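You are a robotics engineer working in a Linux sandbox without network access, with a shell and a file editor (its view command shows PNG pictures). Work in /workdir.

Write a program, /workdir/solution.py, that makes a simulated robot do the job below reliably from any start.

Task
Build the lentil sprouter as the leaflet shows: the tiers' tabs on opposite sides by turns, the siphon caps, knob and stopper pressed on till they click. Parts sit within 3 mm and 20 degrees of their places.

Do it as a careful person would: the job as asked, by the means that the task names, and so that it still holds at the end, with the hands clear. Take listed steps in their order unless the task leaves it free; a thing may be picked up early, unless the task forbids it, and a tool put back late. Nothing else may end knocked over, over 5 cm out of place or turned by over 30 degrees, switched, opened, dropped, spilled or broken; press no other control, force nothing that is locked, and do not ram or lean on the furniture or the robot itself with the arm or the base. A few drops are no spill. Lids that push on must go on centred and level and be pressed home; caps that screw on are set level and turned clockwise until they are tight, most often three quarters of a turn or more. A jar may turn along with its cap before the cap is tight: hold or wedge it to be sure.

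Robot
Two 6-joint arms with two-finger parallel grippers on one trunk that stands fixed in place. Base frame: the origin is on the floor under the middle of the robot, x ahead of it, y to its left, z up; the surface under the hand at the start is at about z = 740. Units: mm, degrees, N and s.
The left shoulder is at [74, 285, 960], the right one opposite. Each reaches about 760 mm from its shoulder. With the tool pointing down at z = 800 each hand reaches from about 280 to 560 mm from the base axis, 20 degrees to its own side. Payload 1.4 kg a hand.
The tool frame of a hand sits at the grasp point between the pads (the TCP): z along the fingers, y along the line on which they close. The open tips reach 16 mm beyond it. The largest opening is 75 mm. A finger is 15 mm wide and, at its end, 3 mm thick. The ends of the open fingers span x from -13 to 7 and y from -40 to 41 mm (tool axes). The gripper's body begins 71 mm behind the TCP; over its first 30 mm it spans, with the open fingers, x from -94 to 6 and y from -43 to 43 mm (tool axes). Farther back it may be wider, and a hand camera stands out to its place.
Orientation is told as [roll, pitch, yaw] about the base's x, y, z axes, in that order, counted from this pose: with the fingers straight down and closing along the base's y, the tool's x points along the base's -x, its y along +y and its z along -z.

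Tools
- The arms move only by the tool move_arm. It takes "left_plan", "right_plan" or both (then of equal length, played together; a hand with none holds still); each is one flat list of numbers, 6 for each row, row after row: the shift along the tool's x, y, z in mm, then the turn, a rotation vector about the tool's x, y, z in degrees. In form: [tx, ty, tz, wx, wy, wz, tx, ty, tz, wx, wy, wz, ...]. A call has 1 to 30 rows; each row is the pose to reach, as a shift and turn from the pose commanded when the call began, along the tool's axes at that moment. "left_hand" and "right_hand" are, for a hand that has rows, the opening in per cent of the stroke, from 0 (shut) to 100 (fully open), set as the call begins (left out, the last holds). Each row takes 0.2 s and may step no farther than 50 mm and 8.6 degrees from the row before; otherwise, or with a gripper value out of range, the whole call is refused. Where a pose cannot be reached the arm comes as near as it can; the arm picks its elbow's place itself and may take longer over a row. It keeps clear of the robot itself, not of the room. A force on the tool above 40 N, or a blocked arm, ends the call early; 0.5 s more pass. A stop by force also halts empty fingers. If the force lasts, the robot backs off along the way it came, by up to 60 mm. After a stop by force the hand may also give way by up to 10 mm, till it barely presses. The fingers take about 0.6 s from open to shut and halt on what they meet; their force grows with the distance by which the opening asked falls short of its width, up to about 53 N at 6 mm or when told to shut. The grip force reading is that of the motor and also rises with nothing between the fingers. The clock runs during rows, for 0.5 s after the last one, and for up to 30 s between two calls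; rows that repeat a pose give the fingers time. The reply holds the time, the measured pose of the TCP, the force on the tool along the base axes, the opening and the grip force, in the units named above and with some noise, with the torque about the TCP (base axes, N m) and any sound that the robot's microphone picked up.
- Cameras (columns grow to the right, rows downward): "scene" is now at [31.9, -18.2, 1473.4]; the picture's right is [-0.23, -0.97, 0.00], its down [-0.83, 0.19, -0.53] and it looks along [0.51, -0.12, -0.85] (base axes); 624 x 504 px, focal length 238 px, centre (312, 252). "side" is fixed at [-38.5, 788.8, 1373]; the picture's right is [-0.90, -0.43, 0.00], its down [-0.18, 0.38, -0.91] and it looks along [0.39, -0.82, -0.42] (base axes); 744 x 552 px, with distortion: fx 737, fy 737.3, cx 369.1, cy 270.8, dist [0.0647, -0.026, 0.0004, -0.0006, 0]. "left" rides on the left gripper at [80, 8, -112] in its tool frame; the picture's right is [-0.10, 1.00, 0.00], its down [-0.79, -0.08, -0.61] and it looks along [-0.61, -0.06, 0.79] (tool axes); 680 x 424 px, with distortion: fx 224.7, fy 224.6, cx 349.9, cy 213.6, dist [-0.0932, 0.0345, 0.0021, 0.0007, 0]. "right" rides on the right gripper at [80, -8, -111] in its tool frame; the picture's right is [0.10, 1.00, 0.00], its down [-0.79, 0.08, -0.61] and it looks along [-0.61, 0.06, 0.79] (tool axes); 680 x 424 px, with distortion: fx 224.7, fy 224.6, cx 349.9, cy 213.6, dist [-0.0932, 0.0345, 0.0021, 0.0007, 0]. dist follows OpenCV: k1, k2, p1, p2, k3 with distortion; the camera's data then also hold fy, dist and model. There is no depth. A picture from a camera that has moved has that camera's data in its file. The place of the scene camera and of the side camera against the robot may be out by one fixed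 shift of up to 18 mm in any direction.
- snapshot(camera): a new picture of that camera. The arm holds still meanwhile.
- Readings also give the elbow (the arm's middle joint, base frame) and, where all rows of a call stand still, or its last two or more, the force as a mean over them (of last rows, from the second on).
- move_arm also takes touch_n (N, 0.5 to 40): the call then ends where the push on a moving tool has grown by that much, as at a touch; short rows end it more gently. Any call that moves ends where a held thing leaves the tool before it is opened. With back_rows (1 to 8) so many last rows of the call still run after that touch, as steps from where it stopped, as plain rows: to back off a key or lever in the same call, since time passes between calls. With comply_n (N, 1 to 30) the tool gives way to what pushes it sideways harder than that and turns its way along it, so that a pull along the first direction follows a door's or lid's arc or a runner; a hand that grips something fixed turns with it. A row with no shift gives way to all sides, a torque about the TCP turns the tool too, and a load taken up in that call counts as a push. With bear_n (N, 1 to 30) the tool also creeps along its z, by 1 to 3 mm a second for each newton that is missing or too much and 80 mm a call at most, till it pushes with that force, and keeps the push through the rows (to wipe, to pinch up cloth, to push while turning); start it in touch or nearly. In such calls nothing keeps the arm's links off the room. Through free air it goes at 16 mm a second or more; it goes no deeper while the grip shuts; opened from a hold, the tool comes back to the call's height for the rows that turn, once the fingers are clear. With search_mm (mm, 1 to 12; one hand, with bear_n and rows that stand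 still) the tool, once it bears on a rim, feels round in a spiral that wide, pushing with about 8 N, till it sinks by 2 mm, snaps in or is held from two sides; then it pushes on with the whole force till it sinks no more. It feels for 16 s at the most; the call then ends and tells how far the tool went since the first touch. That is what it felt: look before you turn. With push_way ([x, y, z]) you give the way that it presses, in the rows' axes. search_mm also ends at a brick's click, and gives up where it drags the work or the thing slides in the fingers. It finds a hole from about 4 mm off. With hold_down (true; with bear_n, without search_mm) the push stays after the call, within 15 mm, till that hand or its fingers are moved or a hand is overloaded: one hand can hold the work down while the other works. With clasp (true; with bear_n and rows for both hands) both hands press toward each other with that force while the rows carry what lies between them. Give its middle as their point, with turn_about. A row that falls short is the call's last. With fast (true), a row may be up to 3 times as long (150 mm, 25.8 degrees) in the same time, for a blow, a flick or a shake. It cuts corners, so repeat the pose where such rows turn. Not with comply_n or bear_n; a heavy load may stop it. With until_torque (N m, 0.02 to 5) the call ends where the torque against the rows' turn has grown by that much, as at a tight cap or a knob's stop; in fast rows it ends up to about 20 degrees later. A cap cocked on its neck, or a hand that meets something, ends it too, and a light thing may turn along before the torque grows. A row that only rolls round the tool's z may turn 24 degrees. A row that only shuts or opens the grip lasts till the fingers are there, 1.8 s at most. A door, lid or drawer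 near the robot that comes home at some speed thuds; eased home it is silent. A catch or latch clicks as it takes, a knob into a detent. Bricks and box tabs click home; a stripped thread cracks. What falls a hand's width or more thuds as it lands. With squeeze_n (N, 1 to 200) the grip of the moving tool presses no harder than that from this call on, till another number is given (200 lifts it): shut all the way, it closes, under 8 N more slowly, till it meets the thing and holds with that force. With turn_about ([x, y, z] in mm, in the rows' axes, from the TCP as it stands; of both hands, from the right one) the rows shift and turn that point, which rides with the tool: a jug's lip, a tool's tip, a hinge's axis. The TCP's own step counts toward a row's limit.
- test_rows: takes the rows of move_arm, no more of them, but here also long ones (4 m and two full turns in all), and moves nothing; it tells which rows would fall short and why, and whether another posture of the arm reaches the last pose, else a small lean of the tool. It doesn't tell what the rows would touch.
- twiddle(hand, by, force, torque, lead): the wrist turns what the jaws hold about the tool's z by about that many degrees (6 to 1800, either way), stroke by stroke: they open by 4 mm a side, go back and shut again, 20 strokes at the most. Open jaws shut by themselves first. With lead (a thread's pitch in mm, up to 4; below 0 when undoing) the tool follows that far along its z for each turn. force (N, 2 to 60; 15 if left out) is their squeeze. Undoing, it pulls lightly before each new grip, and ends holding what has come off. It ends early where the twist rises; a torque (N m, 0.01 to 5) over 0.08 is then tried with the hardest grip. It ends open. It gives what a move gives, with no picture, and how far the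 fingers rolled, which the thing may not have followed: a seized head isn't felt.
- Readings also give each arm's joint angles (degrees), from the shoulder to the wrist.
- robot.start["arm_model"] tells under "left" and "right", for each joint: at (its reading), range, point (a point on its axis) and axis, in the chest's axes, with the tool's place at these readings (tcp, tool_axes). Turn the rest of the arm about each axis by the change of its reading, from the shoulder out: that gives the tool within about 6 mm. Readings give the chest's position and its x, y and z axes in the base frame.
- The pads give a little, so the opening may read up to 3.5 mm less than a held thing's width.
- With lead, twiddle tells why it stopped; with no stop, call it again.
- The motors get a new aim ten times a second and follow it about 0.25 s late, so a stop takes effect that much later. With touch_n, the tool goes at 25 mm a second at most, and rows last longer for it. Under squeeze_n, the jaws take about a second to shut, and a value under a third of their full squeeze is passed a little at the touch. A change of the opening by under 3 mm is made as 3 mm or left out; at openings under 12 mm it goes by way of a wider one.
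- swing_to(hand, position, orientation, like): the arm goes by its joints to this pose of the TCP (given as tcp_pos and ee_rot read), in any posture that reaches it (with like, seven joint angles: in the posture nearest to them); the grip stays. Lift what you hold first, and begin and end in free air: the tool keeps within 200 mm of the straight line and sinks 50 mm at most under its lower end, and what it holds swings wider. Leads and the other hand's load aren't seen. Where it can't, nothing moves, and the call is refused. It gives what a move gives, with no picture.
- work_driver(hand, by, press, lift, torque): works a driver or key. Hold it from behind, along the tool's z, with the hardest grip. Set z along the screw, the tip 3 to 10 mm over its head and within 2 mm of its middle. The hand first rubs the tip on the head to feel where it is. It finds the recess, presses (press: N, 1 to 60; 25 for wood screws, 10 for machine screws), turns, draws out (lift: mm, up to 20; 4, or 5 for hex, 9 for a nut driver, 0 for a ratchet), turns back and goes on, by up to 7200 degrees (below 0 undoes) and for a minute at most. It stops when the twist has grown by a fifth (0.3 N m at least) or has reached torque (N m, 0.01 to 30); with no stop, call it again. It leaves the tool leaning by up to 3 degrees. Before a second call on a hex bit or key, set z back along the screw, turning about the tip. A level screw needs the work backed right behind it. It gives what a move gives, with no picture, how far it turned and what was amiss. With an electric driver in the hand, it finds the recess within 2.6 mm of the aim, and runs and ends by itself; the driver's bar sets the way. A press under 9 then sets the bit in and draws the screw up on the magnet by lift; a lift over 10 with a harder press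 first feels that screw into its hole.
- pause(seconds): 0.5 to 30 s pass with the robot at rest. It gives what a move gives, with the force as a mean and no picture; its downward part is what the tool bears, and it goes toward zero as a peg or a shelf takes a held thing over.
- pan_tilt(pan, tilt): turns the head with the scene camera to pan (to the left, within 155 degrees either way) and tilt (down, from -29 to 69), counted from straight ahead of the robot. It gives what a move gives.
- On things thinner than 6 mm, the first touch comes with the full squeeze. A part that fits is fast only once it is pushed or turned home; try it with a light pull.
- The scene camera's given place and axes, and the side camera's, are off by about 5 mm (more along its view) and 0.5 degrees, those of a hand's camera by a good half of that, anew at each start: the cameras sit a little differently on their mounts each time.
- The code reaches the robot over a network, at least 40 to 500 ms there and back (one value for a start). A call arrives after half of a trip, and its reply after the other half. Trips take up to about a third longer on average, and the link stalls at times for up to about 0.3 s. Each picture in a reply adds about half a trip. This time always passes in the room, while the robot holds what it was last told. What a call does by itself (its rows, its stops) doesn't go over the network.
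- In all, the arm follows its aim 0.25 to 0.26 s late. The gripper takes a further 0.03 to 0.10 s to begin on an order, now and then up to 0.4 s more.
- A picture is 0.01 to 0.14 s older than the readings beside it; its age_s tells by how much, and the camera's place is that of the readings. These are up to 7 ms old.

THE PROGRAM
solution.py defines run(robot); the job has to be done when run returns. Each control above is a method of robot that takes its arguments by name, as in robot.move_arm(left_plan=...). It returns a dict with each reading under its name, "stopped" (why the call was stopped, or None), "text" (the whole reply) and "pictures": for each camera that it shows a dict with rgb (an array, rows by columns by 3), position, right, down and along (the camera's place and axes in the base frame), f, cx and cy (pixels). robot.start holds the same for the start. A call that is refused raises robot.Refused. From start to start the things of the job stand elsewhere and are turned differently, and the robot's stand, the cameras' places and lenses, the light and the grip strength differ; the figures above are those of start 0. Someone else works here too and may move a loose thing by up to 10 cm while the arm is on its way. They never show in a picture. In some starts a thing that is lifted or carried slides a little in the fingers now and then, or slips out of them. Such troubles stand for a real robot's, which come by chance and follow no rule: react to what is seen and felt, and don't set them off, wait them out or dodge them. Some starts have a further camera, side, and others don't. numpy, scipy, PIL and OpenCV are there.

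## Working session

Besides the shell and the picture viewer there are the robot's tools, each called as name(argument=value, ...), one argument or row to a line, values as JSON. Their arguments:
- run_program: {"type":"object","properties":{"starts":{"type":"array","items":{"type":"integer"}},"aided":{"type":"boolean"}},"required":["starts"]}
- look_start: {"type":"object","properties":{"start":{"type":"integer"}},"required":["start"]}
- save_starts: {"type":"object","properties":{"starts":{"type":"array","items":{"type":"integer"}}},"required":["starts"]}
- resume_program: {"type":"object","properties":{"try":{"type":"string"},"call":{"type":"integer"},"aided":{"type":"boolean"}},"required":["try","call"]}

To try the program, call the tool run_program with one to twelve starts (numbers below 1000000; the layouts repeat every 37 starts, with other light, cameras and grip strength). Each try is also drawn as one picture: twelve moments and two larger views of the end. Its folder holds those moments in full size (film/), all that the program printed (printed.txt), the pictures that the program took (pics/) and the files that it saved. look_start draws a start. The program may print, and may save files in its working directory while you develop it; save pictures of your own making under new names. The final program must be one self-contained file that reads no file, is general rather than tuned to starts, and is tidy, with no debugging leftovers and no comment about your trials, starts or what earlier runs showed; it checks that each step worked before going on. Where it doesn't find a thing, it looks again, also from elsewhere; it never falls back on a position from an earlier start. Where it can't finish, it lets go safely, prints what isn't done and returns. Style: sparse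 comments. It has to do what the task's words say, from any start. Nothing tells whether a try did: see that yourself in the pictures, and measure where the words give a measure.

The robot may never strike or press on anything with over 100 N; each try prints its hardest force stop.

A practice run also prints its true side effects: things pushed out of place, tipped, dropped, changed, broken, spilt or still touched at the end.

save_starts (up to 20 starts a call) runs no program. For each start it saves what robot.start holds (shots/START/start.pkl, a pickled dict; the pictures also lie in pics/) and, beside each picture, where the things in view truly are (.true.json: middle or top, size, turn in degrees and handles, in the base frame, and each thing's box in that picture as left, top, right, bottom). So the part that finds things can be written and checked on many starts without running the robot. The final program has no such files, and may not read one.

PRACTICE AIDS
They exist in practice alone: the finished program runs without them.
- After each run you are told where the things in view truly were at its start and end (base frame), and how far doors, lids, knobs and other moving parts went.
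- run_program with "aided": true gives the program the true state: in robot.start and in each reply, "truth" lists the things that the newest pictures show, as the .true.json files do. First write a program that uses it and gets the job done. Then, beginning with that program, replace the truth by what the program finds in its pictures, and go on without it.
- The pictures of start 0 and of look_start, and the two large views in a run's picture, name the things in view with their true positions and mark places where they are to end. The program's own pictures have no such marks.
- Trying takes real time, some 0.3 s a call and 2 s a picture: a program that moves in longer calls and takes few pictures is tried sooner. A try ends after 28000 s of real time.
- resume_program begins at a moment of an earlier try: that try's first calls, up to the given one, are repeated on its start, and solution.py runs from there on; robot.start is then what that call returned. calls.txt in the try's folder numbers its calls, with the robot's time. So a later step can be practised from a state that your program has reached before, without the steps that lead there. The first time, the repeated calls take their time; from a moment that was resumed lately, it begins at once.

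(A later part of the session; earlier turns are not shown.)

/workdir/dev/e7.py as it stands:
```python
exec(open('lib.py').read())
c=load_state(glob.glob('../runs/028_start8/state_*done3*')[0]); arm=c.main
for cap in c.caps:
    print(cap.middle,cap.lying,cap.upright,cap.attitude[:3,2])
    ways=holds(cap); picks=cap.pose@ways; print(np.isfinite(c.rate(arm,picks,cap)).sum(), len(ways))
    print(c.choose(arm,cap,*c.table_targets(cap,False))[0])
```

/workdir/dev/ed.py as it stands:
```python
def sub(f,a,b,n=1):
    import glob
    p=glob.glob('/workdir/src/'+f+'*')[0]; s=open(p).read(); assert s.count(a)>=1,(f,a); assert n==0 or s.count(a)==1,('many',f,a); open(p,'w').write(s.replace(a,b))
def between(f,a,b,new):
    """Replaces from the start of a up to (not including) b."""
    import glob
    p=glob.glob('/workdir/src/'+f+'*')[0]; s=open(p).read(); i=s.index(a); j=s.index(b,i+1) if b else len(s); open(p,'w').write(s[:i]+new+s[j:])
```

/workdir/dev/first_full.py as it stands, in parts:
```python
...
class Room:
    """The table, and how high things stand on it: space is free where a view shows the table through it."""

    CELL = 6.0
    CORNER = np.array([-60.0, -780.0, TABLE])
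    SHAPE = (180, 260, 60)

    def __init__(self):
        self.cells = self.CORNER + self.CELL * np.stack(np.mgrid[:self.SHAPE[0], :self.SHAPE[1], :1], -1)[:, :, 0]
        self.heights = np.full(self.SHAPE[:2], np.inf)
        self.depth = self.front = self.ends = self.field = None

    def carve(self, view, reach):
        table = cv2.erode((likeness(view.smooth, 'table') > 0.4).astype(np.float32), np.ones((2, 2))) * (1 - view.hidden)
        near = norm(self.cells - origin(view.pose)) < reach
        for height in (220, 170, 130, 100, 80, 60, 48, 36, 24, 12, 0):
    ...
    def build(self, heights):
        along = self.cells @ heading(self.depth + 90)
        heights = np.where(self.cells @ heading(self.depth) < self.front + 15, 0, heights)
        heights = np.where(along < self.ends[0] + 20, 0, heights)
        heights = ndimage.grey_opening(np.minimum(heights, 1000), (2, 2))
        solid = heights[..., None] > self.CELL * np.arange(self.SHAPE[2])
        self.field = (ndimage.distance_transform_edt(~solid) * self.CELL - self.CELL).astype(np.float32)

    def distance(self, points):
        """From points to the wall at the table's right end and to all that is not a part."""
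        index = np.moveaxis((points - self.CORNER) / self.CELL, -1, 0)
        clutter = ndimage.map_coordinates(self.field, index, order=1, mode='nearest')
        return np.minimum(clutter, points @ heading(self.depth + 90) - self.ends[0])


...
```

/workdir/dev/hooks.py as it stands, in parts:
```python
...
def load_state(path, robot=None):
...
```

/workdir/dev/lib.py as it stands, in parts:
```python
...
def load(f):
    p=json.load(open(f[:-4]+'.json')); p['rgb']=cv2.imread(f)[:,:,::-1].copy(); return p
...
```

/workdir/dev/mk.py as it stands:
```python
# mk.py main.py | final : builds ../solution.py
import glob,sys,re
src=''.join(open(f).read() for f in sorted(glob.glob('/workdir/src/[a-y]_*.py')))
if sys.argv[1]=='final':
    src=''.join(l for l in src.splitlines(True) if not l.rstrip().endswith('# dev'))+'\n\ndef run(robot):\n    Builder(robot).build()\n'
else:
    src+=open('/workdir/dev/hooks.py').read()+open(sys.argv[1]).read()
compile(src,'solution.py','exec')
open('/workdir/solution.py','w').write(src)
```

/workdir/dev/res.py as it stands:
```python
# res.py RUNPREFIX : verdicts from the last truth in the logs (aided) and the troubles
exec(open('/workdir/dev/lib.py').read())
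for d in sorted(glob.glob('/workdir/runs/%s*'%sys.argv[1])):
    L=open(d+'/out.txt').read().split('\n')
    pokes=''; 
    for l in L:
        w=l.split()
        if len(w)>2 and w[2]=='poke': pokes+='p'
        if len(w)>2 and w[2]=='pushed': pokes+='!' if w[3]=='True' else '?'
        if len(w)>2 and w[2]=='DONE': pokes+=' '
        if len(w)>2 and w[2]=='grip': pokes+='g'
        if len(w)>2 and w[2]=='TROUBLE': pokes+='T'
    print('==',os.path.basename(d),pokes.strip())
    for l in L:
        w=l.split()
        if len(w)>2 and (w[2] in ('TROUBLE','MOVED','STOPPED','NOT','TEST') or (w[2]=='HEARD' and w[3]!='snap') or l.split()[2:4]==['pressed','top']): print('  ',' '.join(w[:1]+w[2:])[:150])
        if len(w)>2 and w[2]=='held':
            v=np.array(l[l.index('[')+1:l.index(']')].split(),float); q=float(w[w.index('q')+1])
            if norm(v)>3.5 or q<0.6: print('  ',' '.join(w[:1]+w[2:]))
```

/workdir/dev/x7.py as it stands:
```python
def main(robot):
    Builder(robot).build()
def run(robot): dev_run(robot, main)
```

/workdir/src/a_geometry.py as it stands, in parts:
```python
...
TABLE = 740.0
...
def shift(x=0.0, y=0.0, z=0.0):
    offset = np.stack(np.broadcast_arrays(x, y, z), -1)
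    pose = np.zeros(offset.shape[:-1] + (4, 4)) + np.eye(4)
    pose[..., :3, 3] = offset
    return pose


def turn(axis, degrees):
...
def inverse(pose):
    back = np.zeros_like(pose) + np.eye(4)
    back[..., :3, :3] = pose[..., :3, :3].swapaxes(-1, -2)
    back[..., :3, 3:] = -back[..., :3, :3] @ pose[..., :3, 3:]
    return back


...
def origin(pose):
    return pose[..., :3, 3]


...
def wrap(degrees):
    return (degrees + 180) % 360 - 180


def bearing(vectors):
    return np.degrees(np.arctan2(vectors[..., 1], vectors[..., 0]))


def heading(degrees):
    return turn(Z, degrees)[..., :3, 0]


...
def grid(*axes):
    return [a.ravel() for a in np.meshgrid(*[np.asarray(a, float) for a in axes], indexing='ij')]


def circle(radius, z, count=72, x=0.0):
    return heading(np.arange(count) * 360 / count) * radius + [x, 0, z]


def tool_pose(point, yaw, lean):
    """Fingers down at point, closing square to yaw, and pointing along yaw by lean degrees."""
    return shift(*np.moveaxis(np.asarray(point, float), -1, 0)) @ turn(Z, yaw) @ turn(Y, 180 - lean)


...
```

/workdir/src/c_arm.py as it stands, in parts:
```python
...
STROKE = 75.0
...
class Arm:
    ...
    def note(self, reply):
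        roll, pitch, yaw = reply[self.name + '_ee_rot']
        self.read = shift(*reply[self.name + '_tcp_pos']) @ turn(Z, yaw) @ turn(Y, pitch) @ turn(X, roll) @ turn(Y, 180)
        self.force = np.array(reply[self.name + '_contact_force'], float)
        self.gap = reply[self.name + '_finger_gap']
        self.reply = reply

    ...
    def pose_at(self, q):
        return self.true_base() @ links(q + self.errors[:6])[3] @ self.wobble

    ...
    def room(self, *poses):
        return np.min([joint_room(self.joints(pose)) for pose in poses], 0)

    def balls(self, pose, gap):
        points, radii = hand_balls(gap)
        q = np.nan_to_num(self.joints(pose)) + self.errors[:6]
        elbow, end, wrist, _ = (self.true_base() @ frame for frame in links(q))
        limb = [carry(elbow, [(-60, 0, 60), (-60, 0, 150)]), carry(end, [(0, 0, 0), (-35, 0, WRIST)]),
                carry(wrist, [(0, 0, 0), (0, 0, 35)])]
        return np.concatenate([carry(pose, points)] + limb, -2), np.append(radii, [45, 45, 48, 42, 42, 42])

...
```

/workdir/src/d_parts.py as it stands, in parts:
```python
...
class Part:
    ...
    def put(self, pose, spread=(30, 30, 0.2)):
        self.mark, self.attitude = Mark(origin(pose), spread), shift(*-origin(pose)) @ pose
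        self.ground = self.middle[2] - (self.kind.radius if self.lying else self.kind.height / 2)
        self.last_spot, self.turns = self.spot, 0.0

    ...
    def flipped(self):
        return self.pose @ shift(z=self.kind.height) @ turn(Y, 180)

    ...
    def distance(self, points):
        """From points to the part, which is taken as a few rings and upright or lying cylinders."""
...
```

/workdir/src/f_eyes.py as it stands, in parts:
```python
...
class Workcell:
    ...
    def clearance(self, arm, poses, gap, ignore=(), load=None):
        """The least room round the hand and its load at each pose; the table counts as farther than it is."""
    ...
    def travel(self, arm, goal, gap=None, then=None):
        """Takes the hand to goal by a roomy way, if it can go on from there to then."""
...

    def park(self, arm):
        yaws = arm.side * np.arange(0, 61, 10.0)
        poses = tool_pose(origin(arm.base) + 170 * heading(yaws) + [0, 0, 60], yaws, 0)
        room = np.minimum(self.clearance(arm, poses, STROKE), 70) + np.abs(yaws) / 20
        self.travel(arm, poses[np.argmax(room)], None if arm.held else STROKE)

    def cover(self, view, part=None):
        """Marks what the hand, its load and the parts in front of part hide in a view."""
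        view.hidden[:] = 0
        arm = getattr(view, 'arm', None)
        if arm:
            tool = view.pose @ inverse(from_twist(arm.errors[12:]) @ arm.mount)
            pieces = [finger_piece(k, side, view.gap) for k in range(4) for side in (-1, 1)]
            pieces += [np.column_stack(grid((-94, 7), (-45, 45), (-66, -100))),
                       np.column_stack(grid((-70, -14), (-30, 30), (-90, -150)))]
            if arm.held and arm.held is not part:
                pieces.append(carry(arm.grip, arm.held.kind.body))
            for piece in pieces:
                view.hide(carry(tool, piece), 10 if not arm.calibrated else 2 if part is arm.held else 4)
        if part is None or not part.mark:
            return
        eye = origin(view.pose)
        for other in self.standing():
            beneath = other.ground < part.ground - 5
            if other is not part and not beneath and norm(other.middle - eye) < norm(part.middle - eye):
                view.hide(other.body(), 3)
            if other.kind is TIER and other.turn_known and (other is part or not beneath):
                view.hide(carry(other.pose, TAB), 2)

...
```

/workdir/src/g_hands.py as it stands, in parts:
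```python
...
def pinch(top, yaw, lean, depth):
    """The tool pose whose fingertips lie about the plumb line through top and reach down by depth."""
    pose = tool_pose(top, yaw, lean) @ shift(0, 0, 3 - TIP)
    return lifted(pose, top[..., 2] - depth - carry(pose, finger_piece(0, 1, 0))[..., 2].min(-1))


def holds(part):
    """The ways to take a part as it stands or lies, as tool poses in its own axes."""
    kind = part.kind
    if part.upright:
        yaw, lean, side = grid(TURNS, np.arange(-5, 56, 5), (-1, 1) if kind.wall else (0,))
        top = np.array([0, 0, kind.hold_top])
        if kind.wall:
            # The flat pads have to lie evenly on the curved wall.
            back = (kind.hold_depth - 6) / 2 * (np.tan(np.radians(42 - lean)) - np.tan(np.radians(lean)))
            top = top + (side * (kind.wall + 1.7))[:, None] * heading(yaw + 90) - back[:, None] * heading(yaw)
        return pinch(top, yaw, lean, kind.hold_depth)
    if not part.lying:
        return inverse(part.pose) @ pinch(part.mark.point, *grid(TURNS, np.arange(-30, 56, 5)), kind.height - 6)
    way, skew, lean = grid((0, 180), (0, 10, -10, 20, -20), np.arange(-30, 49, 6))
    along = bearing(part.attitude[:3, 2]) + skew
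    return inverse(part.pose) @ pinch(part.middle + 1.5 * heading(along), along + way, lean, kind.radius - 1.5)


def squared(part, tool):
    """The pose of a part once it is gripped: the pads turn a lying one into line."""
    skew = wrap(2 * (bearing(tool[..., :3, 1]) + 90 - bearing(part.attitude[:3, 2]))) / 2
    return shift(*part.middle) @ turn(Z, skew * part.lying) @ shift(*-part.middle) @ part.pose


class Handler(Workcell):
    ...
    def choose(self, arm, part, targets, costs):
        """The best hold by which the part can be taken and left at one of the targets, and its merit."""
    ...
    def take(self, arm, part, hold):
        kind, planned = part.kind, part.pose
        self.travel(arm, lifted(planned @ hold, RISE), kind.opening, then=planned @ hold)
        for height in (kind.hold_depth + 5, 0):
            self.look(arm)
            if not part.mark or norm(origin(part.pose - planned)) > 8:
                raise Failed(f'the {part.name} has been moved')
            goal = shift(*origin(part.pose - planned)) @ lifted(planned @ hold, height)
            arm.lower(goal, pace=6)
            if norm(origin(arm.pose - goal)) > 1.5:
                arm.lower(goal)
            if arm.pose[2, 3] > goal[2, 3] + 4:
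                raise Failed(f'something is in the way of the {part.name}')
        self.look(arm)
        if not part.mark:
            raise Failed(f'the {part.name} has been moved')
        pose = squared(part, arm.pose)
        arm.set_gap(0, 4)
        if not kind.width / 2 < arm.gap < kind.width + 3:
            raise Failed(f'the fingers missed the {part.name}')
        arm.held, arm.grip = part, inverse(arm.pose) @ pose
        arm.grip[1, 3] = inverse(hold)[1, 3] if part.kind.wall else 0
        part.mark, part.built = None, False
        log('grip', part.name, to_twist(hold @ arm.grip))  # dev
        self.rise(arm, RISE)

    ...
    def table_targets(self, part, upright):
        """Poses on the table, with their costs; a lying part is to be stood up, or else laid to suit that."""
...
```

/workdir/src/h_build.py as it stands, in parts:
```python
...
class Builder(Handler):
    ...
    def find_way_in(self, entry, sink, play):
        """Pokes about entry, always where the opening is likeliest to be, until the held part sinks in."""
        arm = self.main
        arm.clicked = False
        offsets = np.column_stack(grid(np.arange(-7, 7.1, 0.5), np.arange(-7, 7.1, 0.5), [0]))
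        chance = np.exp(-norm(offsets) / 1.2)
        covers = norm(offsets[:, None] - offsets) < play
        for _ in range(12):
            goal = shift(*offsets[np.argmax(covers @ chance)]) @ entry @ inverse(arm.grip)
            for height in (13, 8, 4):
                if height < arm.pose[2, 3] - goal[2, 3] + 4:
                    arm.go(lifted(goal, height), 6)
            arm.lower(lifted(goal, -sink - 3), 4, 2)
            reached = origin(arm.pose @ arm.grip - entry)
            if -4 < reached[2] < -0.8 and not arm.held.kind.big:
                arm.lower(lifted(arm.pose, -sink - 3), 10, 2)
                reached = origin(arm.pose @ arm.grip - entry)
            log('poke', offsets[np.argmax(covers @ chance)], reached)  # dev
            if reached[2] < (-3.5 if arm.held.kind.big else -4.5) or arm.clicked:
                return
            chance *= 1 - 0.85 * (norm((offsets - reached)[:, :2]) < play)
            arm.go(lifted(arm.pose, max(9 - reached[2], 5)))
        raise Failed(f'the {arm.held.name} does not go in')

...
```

```bash
cd /workdir/dev; grep -E " end |choose.*cap|make room|TROUBLE" ../runs/028_start6/out.txt | cut -c1-170 | head -8;  grep -E "choose.*cap|make room|TROUBLE|MOVED" ../runs/028_start[47]/out.txt | cut -c21-190 | awk 'NR<5 || (NR>14 && NR<22)'; grep -B12 -m1 "TROUBLE the yellow" ../runs/028_start6/out.txt | cut -c1-200 | tail -3; grep -E "poke|held yellow|grip yellow" ../runs/028_start6/out.txt | cut -c1-150
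```

```text
106  193.3     end [ 502.33 -111.29  750.98] facing 0.90 width 18.0 ratio 1.08
106  193.3 choose right siphon cap 165 merit 252 of 373, cost -0 lean 15 [ 21.69  58.47  65.31  58.15  71.68 -99.83] [ 8.49 61.18 48.28 55.31 89.34  7.27]
213  363.3 TROUBLE the yellow tier does not go in 
256  430.5     end [ 511.74 -301.39  749.37] facing -0.70 width 14.0 ratio 1.00
256  430.5 choose right siphon cap 32 merit 124 of -inf, cost -8 lean -24 [-15.31  44.97 104.46  21.54  65.07 110.29] [ 64.31  51.78 129.6  -59.84 153.23  18.26]
256  430.5 TROUBLE neither hand can take the siphon cap 
262  439.5     end [ 511.73 -301.25  749.34] facing 0.62 width 12.2 ratio 1.09
262  439.5 choose right siphon cap 32 merit 127 of -inf, cost -8 lean -24 [-15.33  45.19 104.22  21.34  65.15 110.33] [ 64.29  52.01 129.21 -59.97 153.04  17.93]
ut.txt: 46   84.4     MOVED [('bowl', array([-56.44,   0.53,   0.65]))] GONE [] of 2
ut.txt: 69  117.6 TROUBLE neither hand can take the siphon cap 
ut.txt: 74  123.8 TROUBLE neither hand can take the siphon cap 
ut.txt: 78  128.9 TROUBLE neither hand can take the siphon cap 
ut.txt: 80  118.2 choose left siphon cap 10 merit 76 of -inf, cost -14 lean -24 [-35.81  79.63  32.88  64.79  68.62  98.9 ] [  42.41   59.39  151.03 -104.01  127.51   17.
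ut.txt: 80  118.2 TROUBLE neither hand can take the siphon cap 
ut.txt: 89  135.9 choose left siphon cap 10 merit 75 of -inf, cost -14 lean -24 [-35.72  79.79  32.75  64.69  68.61  98.86] [  42.29   59.65  150.75 -104.07  127.42   17.
ut.txt: 89  135.9 TROUBLE neither hand can take the siphon cap 
ut.txt: 97  151.7 choose left siphon cap 10 merit 77 of -inf, cost -14 lean -24 [-35.79  79.36  33.53  64.37  68.62  98.84] [  42.27   59.8   150.84 -104.38  127.44   17.
ut.txt: 97  151.7 TROUBLE neither hand can take the siphon cap 
ut.txt:104  165.1 choose left siphon cap 10 merit 77 of -inf, cost -14 lean -24 [-35.86  79.18  33.79  64.2   68.57  98.79] [  42.32   59.73  151.01 -104.46  127.37   17.
212  362.1 poke [ 3.5 -1.5  0. ] [ 3.47 -0.73  3.1 ]
213  363.3   play right 1 {} -> [ 553.2  -232.77  869.73] err [ 0.95 -0.24  1.82  0.08  0.2  -0.09] F [-1.2 -0.8 -0.7] gap 3.1 None None []
213  363.3 TROUBLE the yellow tier does not go in 
 47   88.9 poke [0. 0. 0.] [ 1.29 -0.22 -5.28]
127  235.5 poke [0. 0. 0.] [ -0.61  -0.64 -17.41]
146  265.7 grip yellow tier [-0.06 -0.1   0.44  0.06  0.24  0.11]
150  271.9   held yellow tier Fit shown 0.68 q 0.99 [-1.47  0.27  1.29] [-0.11 -0.4 ]
155  280.9 poke [0. 0. 0.] [ 0.13  0.11 -2.86]
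160  287.9 poke [-1. -1.  0.] [-1.3  -0.25 -2.65]
165  294.4 poke [ 1.5 -1.5  0. ] [ 0.4  -2.55 -2.05]
170  301.6 poke [2.  1.5 0. ] [ 0.57  1.14 -1.75]
175  308.6 poke [ 3.5 -0.5  0. ] [ 0.72 -0.25 -2.53]
180  316.1 poke [-2.   2.5  0. ] [-1.01  2.06 -2.55]
185  323.0 poke [ 3.5 -0.5  0. ] [ 1.12 -0.93 -2.49]
191  331.6 poke [3.5 1.  0. ] [5.07 1.35 1.85]
196  339.2 poke [-3.  -1.5  0. ] [-2.47 -1.54 -2.16]
202  347.8 poke [2. 3. 0.] [ 0.03  3.05 -2.03]
207  355.6 poke [-4.   1.5  0. ] [-1.7   1.17 -2.23]
212  362.1 poke [ 3.5 -1.5  0. ] [ 3.47 -0.73  3.1 ]
235  398.8 grip yellow tier [-0.66  0.79 -0.68  0.46 -0.11 -0.31]
239  406.7   held yellow tier Fit shown 0.84 q 0.97 [-1.71 -0.15 -1.57] [-2.14 -0.07]
244  415.2 poke [0. 0. 0.] [ 0.95  1.33 -4.1 ]
```

```bash
cd /workdir/dev; awk '$1>=99' ../runs/028_start4/out.txt | grep -v -E " sight | look |TRUTH" | cut -c1-330 | head -14; echo; awk '$1>=98' ../runs/028_start7/out.txt | grep -v -E " sight | look |TRUTH" | cut -c1-250 | head -14
```

```text
 [-5.2  -0.85  5.47]
 [-4.84 -0.92  5.25]
 [-4.92 -0.87  5.47]
 [-5.05 -0.85  5.61]
 [-5.02 -0.84  5.51]]
 99  164.5   play right 6 {} -> [ 572.91 -344.27  888.19] err [ 1.28  0.49  4.09  0.07  0.19 -0.11] F [ 0.1  0.8 -0.4] gap 30.2 None None []
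 99  164.5 travel right [ 219.75 -358.14 1020.  ] [-18.12 -12.54 106.88  88.99  90.25  -3.6 ] cost 457 lack 0 of 27
100  164.5 short right hand would fall short: row 24, 25 (row 24: joint 4 at its end (1 is at the shoulder); short by 9.0 mm and 1.0 degrees; no clear posture reaches the last pose from here; it does with the tool tur
101  169.0   play right 15 {'right_hand': 100.0} -> [ 241.68 -360.69 1020.73] err [-21.54   3.21  -1.72   0.96  -1.22   2.2 ] F [0.3 0.5 0.4] gap 74.8 None None ['right hand out of reach, approached as far as the arm can: row 15 (row 15: joint 4 at its end (1 is at the shoulder); short by 21.0 mm and 2.0 degrees)']
101  169.0 TROUBLE the arm cannot get there 
102  169.0 travel right [ 219.75 -358.14 1020.  ] [-18.12 -12.54 106.88  88.99  90.25  -3.6 ] cost 26 lack 0 of 27
103  169.0 short right hand would fall short: row 13, 14, 15, 16, 17, 18, 19, 20, 21, 22, 23, 24, 25 (row 13: joint 4 at its end (1 is at the shoulder); short by 3.0 mm and 0.0 degrees; no clear posture reaches the la
104  171.3   play right 2 {'right_hand': 100.0} -> [ 236.88 -361.06 1019.54] err [-17.16   1.64  -0.36   0.79  -0.83   1.49] F [ 0.4  0.  -0.2] gap 74.8 None None ['right hand out of reach, approached as far as the arm can: row 1 (row 1: joint 4 at its end (1 is at the shoulder); short by 6.0 mm and 1.0 degrees)']
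104  171.3 TROUBLE the arm cannot get there 

 [ 2.77  0.04 -4.92]
 [ 2.87  0.1  -4.55]
 [ 2.72  0.11 -4.37]
 [ 2.72  0.09 -4.59]
 [ 2.87  0.09 -4.38]]
 98  151.7 travel left [566.29  70.09 848.66] [-15.82  61.84  44.01  58.77 128.63  60.97] cost 247 lack 0 of 27
100  159.3   play left 25 {} -> [566.82  70.22 850.55] err [-1.11  0.41 -1.4  -0.7  -0.21 -0.36] F [-3.1  0.3  0.1] gap 30.3 None None []
101  159.3 travel left [551.15  53.6  873.45] [-27.62  51.99  55.32  48.56  76.12 -31.6 ] cost 138 lack 0 of 27
103  165.1   play left 21 {} -> [550.27  54.45 871.16] err [1.77 0.96 1.58 0.32 0.4  0.79] F [ 2.1  0.1 -0.4] gap 30.3 None None []
104  165.1     end [567.44  54.81 749.19] facing 0.36 width 6.5 ratio 1.15
104  165.1 choose left siphon cap 10 merit 77 of -inf, cost -14 lean -24 [-35.86  79.18  33.79  64.2   68.57  98.79] [  42.32   59.73  151.01 -104.46  127.37   17.32]
104  165.1 TROUBLE neither hand can take the siphon cap 
105  165.1 travel left [ 207.22  385.   1020.  ] [ 30.69 -11.94 106.37  87.19  91.15  -2.56] cost 2165 lack 45 of 539
105  165.1 TROUBLE there is no free way for the hand 
```

```bash
cd /workdir/dev; cat > e8.py <<'E'
exec(open('lib.py').read())
d='../runs/028_start7'; st,calls=pickle.load(open(d+'/calls.pkl','rb'))
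c=load_state(glob.glob(d+'/state_*done3*')[0]); arm=c.main; arm.note(calls[104][2])
e=np.array([30.69,-11.94,106.37,87.19,91.15,-2.56]); P=np.linspace(arm.q,e,13); poses=arm.pose_at(P)
pts,r=arm.balls(poses,75); print(c.clearance(arm,poses,75).round()); D=c.room.distance(pts)-r; print(D.min(1).round()); print(D.argmin(1),len(r)); print(pts[np.arange(13),D.argmin(1)])
h=np.minimum(c.room.heights,255).astype('uint8'); im=cv2.applyColorMap(h,cv2.COLORMAP_JET); im=cv2.resize(im,None,fx=4,fy=4,interpolation=0)
for p in list(pts[np.arange(13),D.argmin(1)])+[origin(arm.base)]:
    i=(p-Room.CORNER)/6*4; cv2.circle(im,(int(i[1]),int(i[0])),4,(255,255,255),-1)
cv2.imwrite('a.png',im[::-1,::-1])
E
python e8.py
```

```text
Traceback (most recent call last):
  File "/workdir/dev/e8.py", line 3, in <module>
    c=load_state(glob.glob(d+'/state_*done3*')[0]); arm=c.main; arm.note(calls[104][2])
                                                                ~~~~~~~~^^^^^^^^^^^^^^^
  File "/workdir/src/c_arm.py", line 51, in note
    roll, pitch, yaw = reply[self.name + '_ee_rot']
                       ~~~~~^^^^^^^^^^^^^^^^^^^^^^^
KeyError: 'left_ee_rot'
```

View /workdir/dev/a.png

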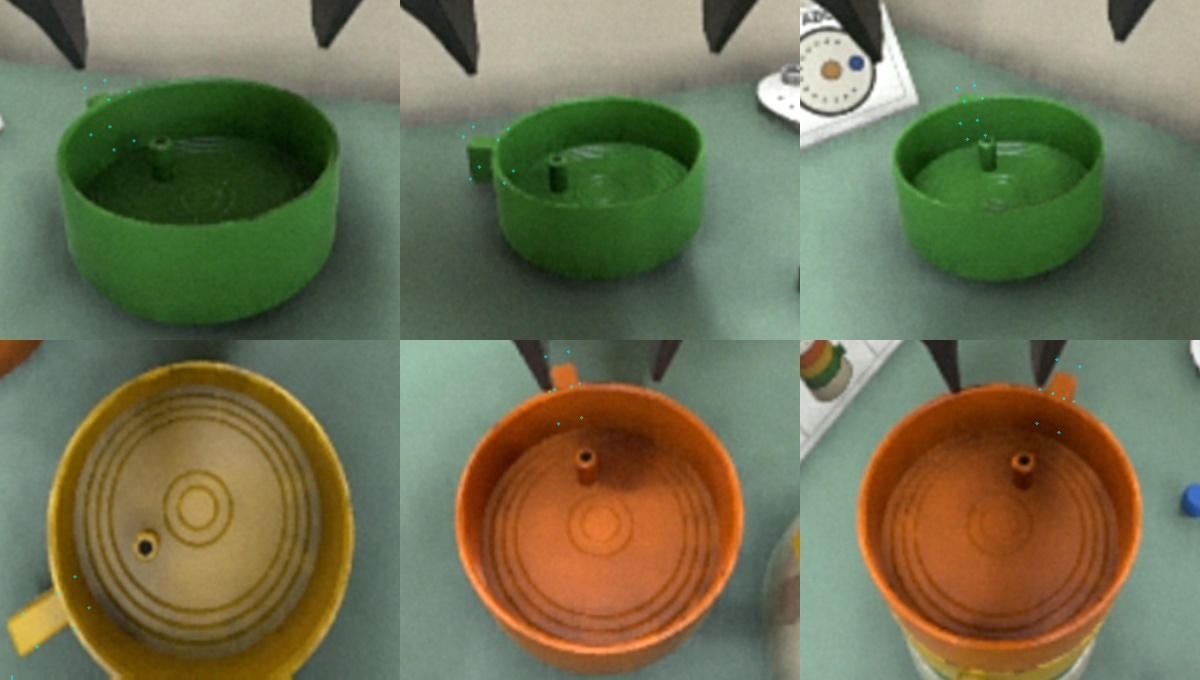

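```bash
cd /workdir/dev; sed -i 's/calls\[104\]/calls[102]/' e8.py; python e8.py
```

```text
[ 32.  56.  66.  62.  46.  28.  -1. -29. -51. -51. -51. -51. -51.]
[127. 115.  84.  62.  46.  28.  -1. -29. -51. -51. -51. -51. -51.]
[145 155 155 155 155 204 204 204 204 204 204 204 204] 210
[[ 613.55    2.29  959.33]
 [ 603.32  166.57  978.95]
 [ 593.4   216.7   996.86]
 [ 577.2   264.55 1012.98]
 [ 555.21  309.21 1027.21]
 [ 262.3   282.94 1245.65]
 [ 239.53  300.78 1256.67]
 [ 214.61  314.59 1265.52]
 [ 188.26  324.13 1272.15]
 [ 161.25  329.24 1276.53]
 [ 134.34  329.93 1278.63]
 [ 108.29  326.33 1278.47]
 [  83.81  318.7  1276.05]]
```

View /workdir/dev/a.png

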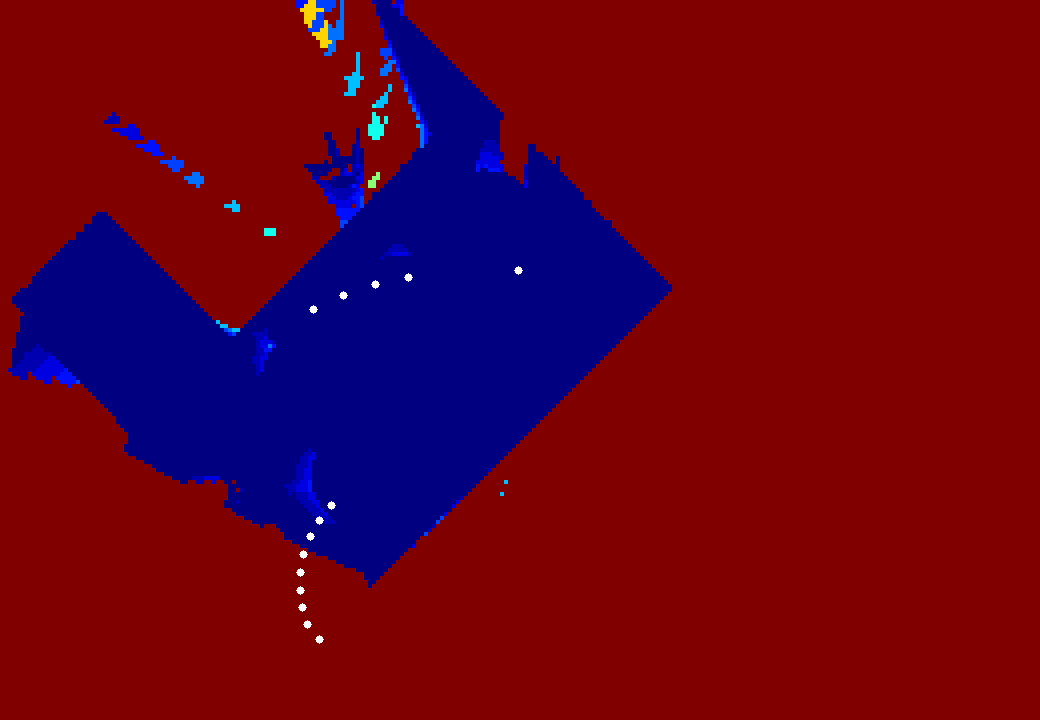

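```bash
cd /workdir/dev; python - <<'E'
from ed import *
sub('d', "shift(z=self.kind.height) @ turn(Y, 180)", "shift(z=self.kind.height) @ turn(X, 180)")
sub('e', "np.minimum(heights, 1000), (2, 2))", "np.minimum(heights, self.TALLEST), (2, 2))")
sub('e', "    SHAPE = (180, 260, 60)\n", "    SHAPE = (180, 260, 60)\n    TALLEST = 290\n")
sub('e', "order=1, mode='nearest')\n", "order=1, mode='nearest')\n        clutter = np.maximum(clutter, points[..., 2] - TABLE - self.TALLEST)\n")
between('f', "    def park(", "    def cover(", '''    def park(self, arm):
        yaws, leans = grid(arm.side * np.arange(-20, 61, 10.0), (0, 10))
        poses = tool_pose(origin(arm.base) + 175 * heading(yaws) + [0, 0, 60], yaws, leans)
        room = np.minimum(self.clearance(arm, poses, STROKE), 70) + arm.side * yaws / 20 - leans / 10
        self.travel(arm, poses[np.argmax(room - 200 * (arm.room(poses) < 1))], None if arm.held else STROKE)

''')
sub('g', """    way, skew, lean = grid((0, 180), (0, 10, -10, 20, -20), np.arange(-30, 49, 6))
    along = bearing(part.attitude[:3, 2]) + skew
    return inverse(part.pose) @ pinch(part.middle + 1.5 * heading(along), along + way, lean, kind.radius - 1.5)
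""", """    way, skew, lean = grid((0, 90, 180, 270), (0, 10, -10, 20, -20), np.arange(-30, 49, 6))
    along = bearing(part.attitude[:3, 2]) + skew
    top = part.middle + (1.5 * (way % 180 == 0))[:, None] * heading(along)
    keep = (way % 180 == 0) | (lean % 12 == 0) & (lean > -10)
    return (inverse(part.pose) @ pinch(top, along + way, lean, kind.radius - 1.5))[keep]
""")
sub('g', "wrap(2 * (bearing(tool[..., :3, 1]) + 90 - bearing(part.attitude[:3, 2]))) / 2", "wrap(4 * (bearing(tool[..., :3, 1]) - bearing(part.attitude[:3, 2]))) / 4")
sub('g', "        if not kind.width / 2 < arm.gap < kind.width + 3:\n", "        if not kind.width / 2 < arm.gap < (kind.height if abs(hold[2, 1]) > 0.7 else kind.width) + 3:\n")
sub('g', "        arm.grip[1, 3] = inverse(hold)[1, 3] if part.kind.wall else 0\n", "        arm.grip[1, 3] = inverse(hold)[1, 3] if kind.wall else -arm.grip[1, 2] * kind.height / 2\n")
sub('h', "        for _ in range(12):\n            goal =", "        for attempt in range(12):\n            goal =")
sub('h', "(-3.5 if arm.held.kind.big else -4.5)", "(min(attempt / 2 - 2.5, -1) if arm.held.kind.big else -4.5)")
E
python e7.py | cut -c1-170; cat > e9.py <<'E'
exec(open('lib.py').read())
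import time
for run in ('028_start7','028_start4','028_start6'):
    c=load_state(glob.glob('../runs/%s/state_*done3*'%run)[0]); arm=c.main
    for cap in c.caps:
        t=time.time(); cap.put(cap.flipped) if cap.lying else 0
        if cap.lying: c.choose(arm,cap,*c.table_targets(cap,False)); print(time.time()-t)
E
python e9.py | cut -c1-170;  python mk.py x7.py
```

```text
[ 448.49 -184.62  749.09] True False [-0.39  0.92  0.  ]
10 190
choose right siphon cap 10 merit 228 of 147, cost 273 lean 36 [ 14.9   30.2  130.17 -15.04  85.68  -3.12] [-15.05  42.34 101.95  40.59  54.57 -92.95]
146.92217586563265
[ 408.11 -143.03  749.14] True False [0.75 0.66 0.  ]
64 190
choose right siphon cap 64 merit 228 of 309, cost 10 lean 12 [  24.84   39.69  103.14   41.7    78.5  -103.28] [ 19.57  51.35 138.98 -60.63 140.3  -50.1 ]
308.73134766340877
[ 354.59 -219.71  749.05] True False [0.83 0.56 0.  ]
99 190
choose right siphon cap 99 merit 232 of 378, cost 10 lean -12 [ 18.9   44.81  99.35  48.5   93.28 -11.64] [ 12.69  38.82 117.17  15.62 143.82  81.13]
377.65797193584694
choose left siphon cap 13 merit 198 of 410, cost -8 lean 48 [-34.9   75.42  39.86  54.76  45.32 -76.07] [ 36.46  61.01  73.77  68.2  114.16 -27.77]
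2.887876033782959
choose left siphon cap 85 merit 172 of 366, cost 20 lean -18 [-26.76  70.32  50.58  78.82  92.67  -3.66] [-33.47  29.5  135.37 -15.62  54.72 -45.61]
6.345075607299805
choose right siphon cap 7 merit 141 of 190, cost 31 lean 0 [ -6.27  58.71  68.4   56.28  90.03 112.35] [ 28.28  54.51 148.31 -80.23 123.19 103.57]
1.0375559329986572
choose right siphon cap 65 merit 233 of 427, cost 21 lean 42 [-10.82  39.5  112.36   0.3   53.7  -47.98] [  41.09   31.75  133.59    9.69  115.69 -100.6 ]
7.942307472229004
choose right siphon cap 97 merit 231 of 426, cost 20 lean -18 [-5.01 61.63 68.34 63.55 75.06 38.  ] [ 23.54  32.25 127.85  -5.61 128.67  53.34]
9.994281530380249
choose right siphon cap 47 merit 115 of 308, cost 21 lean 42 [ 13.99  43.03 105.51   1.32  55.2  -43.82] [ 40.55  28.6  146.05 -15.02 114.36 -93.48]
5.70891261100769
```

run_program(
  starts=[4,7,6,8],
  aided=true,
)

```text
start 4: the program ran to its end; ended at 745 s after 454 calls; force stops 0; side effects: none; picture: runs/029_start4/film.png
truly, at the start (base frame, mm): sprouter catch bowl middle [614.0, -224.0, 765.0], turned -89.0 degrees; green sprouting tier middle [646.0, -396.0, 761.0], turned -9.0 degrees; yellow sprouting tier middle [459.0, 23.0, 761.0], turned 89.0 degrees; orange sprouting tier middle [647.0, -47.0, 761.0], turned 22.0 degrees; sprouter lid middle [470.0, -406.0, 752.0], turned -57.0 degrees; siphon cap middle [521.0, -154.0, 751.0], turned -52.0 degrees; siphon cap middle [451.0, -275.0, 751.0], turned -95.0 degrees; siphon cap middle [545.0, -318.0, 749.0], turned 149.0 degrees; wooden lid knob middle [393.0, -347.0, 754.0], turned -128.0 degrees; filler stopper middle [421.0, -235.0, 752.0], turned -110.0 degrees; vent cap middle [413.0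, 153.0, 748.0], turned -89.0 degrees; stuffer crosshead middle [508.0, 214.0, 751.0], turned -85.0 degrees; wing nut middle [416.0, 293.0, 750.0], turned -59.0 degrees; hand wheel middle [604.0, 151.0, 752.0], turned -89.0 degrees
truly, at the end (base frame, mm): sprouter catch bowl middle [614.0, -224.0, 765.0], turned -89.0 degrees; green sprouting tier middle [615.0, -235.0, 805.0], turned -90.0 degrees; yellow sprouting tier middle [614.0, -214.0, 841.0], turned 91.0 degrees; orange sprouting tier middle [615.0, -233.0, 877.0], turned -87.0 degrees; sprouter lid middle [615.0, -222.0, 904.0], turned -88.0 degrees; siphon cap middle [616.0, -247.0, 877.0], turned 155.0 degrees; siphon cap middle [615.0, -249.0, 805.0], turned -9.0 degrees; wooden lid knob middle [615.0, -222.0, 916.0], turned -38.0 degrees; filler stopper middle [617.0, -257.0, 915.0], turned -21.0 degrees; wing nut middle [415.0, 378.0, 750.0], turned -119.0 degrees; stuffing nozzle middle [445.0, 478.0, 751.0], turned -89.0 degrees; wing nut middle [416.0, 293.0, 750.0], turned -59.0 degrees
The sprouter is built.
calls 454 time 744.3 cpu 60

start 7: the program ran to its end; ended at 632 s after 418 calls; force stops 0; side effects: none; picture: runs/029_start7/film.png
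truly, at the start (base frame, mm): sprouter catch bowl middle [543.0, 176.0, 765.0], turned -44.0 degrees; green sprouting tier middle [686.0, 61.0, 761.0], turned 10.0 degrees; yellow sprouting tier middle [294.0, 239.0, 761.0], turned 101.0 degrees; orange sprouting tier middle [440.0, 317.0, 761.0], turned 56.0 degrees; sprouter lid middle [592.0, -120.0, 752.0], turned -26.0 degrees; siphon cap middle [394.0, 118.0, 749.0], turned -26.0 degrees; siphon cap middle [446.0, 77.0, 751.0], turned -37.0 degrees; siphon cap middle [565.0, 62.0, 749.0], turned 52.0 degrees; wooden lid knob middle [363.0, 66.0, 754.0], turned -16.0 degrees; filler stopper middle [488.0, 29.0, 752.0], turned -84.0 degrees; hand wheel middle [270.0, 433.0, 752.0], turned -44.0 degrees; stuffer crosshead middle [157.0, 410.0, 751.0], turned -40.0 degrees; stuffer piston middle [234.0, 532.0, 822.0], turned -104.0 degrees
truly, at the end (base frame, mm): sprouter catch bowl middle [543.0, 176.0, 765.0], turned -44.0 degrees; green sprouting tier middle [551.0, 169.0, 805.0], turned -40.0 degrees; yellow sprouting tier middle [535.0, 182.0, 841.0], turned 140.0 degrees; orange sprouting tier middle [551.0, 169.0, 877.0], turned -41.0 degrees; sprouter lid middle [542.0, 176.0, 904.0], turned -40.0 degrees; wooden lid knob middle [542.0, 176.0, 916.0], turned -107.0 degrees; filler stopper middle [569.0, 154.0, 915.0], turned 53.0 degrees; stuffer crosshead middle [157.0, 410.0, 751.0], turned -40.0 degrees; hand wheel middle [270.0, 433.0, 752.0], turned -44.0 degrees; stuffer piston middle [234.0, 532.0, 822.0], turned -104.0 degrees
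Trouble: there is no way to put the stopper down.
Trouble: there is no way to put the stopper down.
The sprouter is built.
calls 418 time 631.7 cpu 49

start 6: the program ran to its end; ended at 623 s after 364 calls; force stops 0; side effects: none; picture: runs/029_start6/film.png
truly, at the start (base frame, mm): sprouter catch bowl middle [579.0, -189.0, 765.0], turned -89.0 degrees; green sprouting tier middle [611.0, -360.0, 761.0], turned -9.0 degrees; yellow sprouting tier middle [430.0, 4.0, 761.0], turned 59.0 degrees; orange sprouting tier middle [606.0, -17.0, 761.0], turned 11.0 degrees; sprouter lid middle [425.0, -395.0, 752.0], turned -48.0 degrees; siphon cap middle [451.0, -260.0, 749.0], turned -44.0 degrees; siphon cap middle [500.0, -112.0, 751.0], turned -78.0 degrees; siphon cap middle [510.0, -303.0, 749.0], turned 45.0 degrees; wooden lid knob middle [353.0, -241.0, 754.0], turned 76.0 degrees; filler stopper middle [378.0, -126.0, 752.0], turned -161.0 degrees; vent cap middle [378.0, 188.0, 748.0], turned -89.0 degrees; stuffer crosshead middle [472.0, 250.0, 751.0], turned -85.0 degrees; hand wheel middle [568.0, 186.0, 752.0], turned -89.0 degrees; wing nut middle [381.0, 328.0, 750.0], turned -59.0 degrees
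truly, at the end (base frame, mm): sprouter catch bowl middle [579.0, -189.0, 765.0], turned -89.0 degrees; green sprouting tier middle [579.0, -199.0, 805.0], turned -91.0 degrees; yellow sprouting tier middle [578.0, -179.0, 841.0], turned 89.0 degrees; orange sprouting tier middle [578.0, -200.0, 877.0], turned -89.0 degrees; sprouter lid middle [578.0, -189.0, 904.0], turned -89.0 degrees; siphon cap middle [578.0, -165.0, 841.0], turned 77.0 degrees; siphon cap middle [579.0, -214.0, 877.0], turned -87.0 degrees; wooden lid knob middle [578.0, -189.0, 916.0], turned 168.0 degrees; filler stopper middle [579.0, -224.0, 915.0], turned 89.0 degrees; wing nut middle [380.0, 413.0, 750.0], turned -119.0 degrees; wing nut middle [381.0, 328.0, 750.0], turned -59.0 degrees; stuffing nozzle middle [410.0, 514.0, 751.0], turned -89.0 degrees; vent cap middle [378.0, 188.0, 748.0], turned -89.0 degrees
The sprouter is built.
calls 364 time 622.6 cpu 55

start 8: the program ran to its end; ended at 730 s after 506 calls; force stops 0; side effects: none; picture: runs/029_start8/film.png
truly, at the start (base frame, mm): sprouter catch bowl middle [570.0, -209.0, 765.0], turned -118.0 degrees; green sprouting tier middle [546.0, -402.0, 761.0], turned -20.0 degrees; yellow sprouting tier middle [373.0, -39.0, 761.0], turned -136.0 degrees; orange sprouting tier middle [593.0, -6.0, 761.0], turned 48.0 degrees; sprouter lid middle [345.0, -451.0, 752.0], turned -25.0 degrees; siphon cap middle [404.0, -144.0, 749.0], turned -137.0 degrees; siphon cap middle [350.0, -221.0, 749.0], turned -144.0 degrees; siphon cap middle [443.0, -187.0, 749.0], turned 112.0 degrees; wooden lid knob middle [332.0, -139.0, 754.0], turned 114.0 degrees; filler stopper middle [341.0, -286.0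, 752.0], turned 150.0 degrees; vent cap middle [343.0, 153.0, 748.0], turned -89.0 degrees; stuffer crosshead middle [437.0, 214.0, 751.0], turned -85.0 degrees; hand wheel middle [533.0, 151.0, 752.0], turned -89.0 degrees; wing nut middle [346.0, 293.0, 750.0], turned -59.0 degrees; stuffer piston middle [576.0, 246.0, 822.0], turned -149.0 degrees; wing nut middle [345.0, 378.0, 750.0], turned -119.0 degrees
truly, at the end (base frame, mm): sprouter catch bowl middle [570.0, -209.0, 765.0], turned -118.0 degrees; green sprouting tier middle [570.0, -218.0, 805.0], turned -90.0 degrees; yellow sprouting tier middle [570.0, -197.0, 841.0], turned 91.0 degrees; orange sprouting tier middle [570.0, -213.0, 878.0], turned -86.0 degrees; sprouter lid middle [345.0, -451.0, 752.0], turned -25.0 degrees; siphon cap middle [570.0, -183.0, 841.0], turned 95.0 degrees; siphon cap middle [333.0, -24.0, 751.0], turned -20.0 degrees; wooden lid knob middle [332.0, -139.0, 754.0], turned 114.0 degrees; filler stopper middle [341.0, -286.0, 752.0], turned 150.0 degrees; wing nut middle [345.0, 378.0, 750.0], turned -119.0 degrees; stuffing nozzle middle [374.0, 478.0, 751.0], turned -89.0 degrees; wing nut middle [346.0, 293.0, 750.0], turned -59.0 degrees; piston seal middle [436.0, 604.0, 745.0], turned -89.0 degrees; vent cap middle [343.0, 153.0, 748.0], turned -89.0 degrees
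Trouble: the siphon cap has been moved.
Trouble: the orange tier is not in sight.
Trouble: the siphon cap slipped out of the fingers.
Trouble: the orange tier is not in sight.
Trouble: the orange tier is not in sight.
Trouble: the orange tier is not in sight.
Not done: pressing a cap into the orange tier, putting the lid on, pressing the knob on, pressing the stopper on.
calls 506 time 729.5 cpu 86
```

```bash
cd /workdir/dev; python res.py 029
```

```text
== 029_start4 gp gggpp! gp gp! gpgp gp! gp gp! gpp?
   49 held green tier Fit shown 0.82 q 0.96 [ 3.02 -0.84 -2.1 ] [-1.32 -2.48]
   88 MOVED [] GONE ['siphon cap'] of 6
   411 held stopper Fit shown 0.30 q 0.54 [ 0.11 -0.12 -0.92] []
   448 pressed top True [-6.58 -0.48 -0.78]
== 029_start6 gp ggp! gp ggp! gp gp! gp gp! gp!
   41 held green tier Fit shown 0.82 q 0.92 [-0.72 0.87 -4.17] [-0.75 -1.47]
   93 held siphon cap Fit shown 0.28 q 0.32 [-0.01 0.05 -0.66] []
   176 held siphon cap Fit shown 0.26 q 0.52 [-0. 0.04 -0.17] []
   247 held siphon cap Fit shown 0.26 q 0.52 [ 0.01 -0.1 0.83] []
   340 held stopper Fit shown 0.33 q 0.54 [ 0.06 -0.13 1.99] []
== 029_start7 gp ggp! gp ggp! gp gp! gp gp! gTgTgp!
   105 held siphon cap Fit shown 0.26 q 0.57 [ 0.03 -0.12 0.4 ] []
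   192 held siphon cap Fit shown 0.28 q 0.50 [ 0.02 0.06 -1.86] []
   251 held siphon cap Fit shown 0.28 q 0.55 [-0.06 -0.11 0.14] []
   282 held lid Fit shown 0.94 q 0.27 [-0.5 -0.22 -3.46] [-0.45 -0.48]
   338 TROUBLE there is no way to put the stopper down
   364 TROUBLE there is no way to put the stopper down
   394 held stopper Fit shown 0.33 q 0.54 [ 0.01 -0. 0.11] []
== 029_start8 gp ggpp! gp ggp! gpgp TggTTgTgTgT
   91 held siphon cap Fit shown 0.28 q 0.50 [-0. -0. -0.29] []
   179 held siphon cap Fit shown 0.25 q 0.35 [-0.02 0.04 -0.45] []
   261 MOVED [] GONE ['siphon cap'] of 2
   261 TROUBLE the siphon cap has been moved
   348 TROUBLE the orange tier is not in sight
   351 STOPPED stopped in row 16 (right hand): the held thing left the tool; the commanded pose is now the measured one
   351 TROUBLE the siphon cap slipped out of the fingers
   413 TROUBLE the orange tier is not in sight
   453 TROUBLE the orange tier is not in sight
   493 TROUBLE the orange tier is not in sight
```

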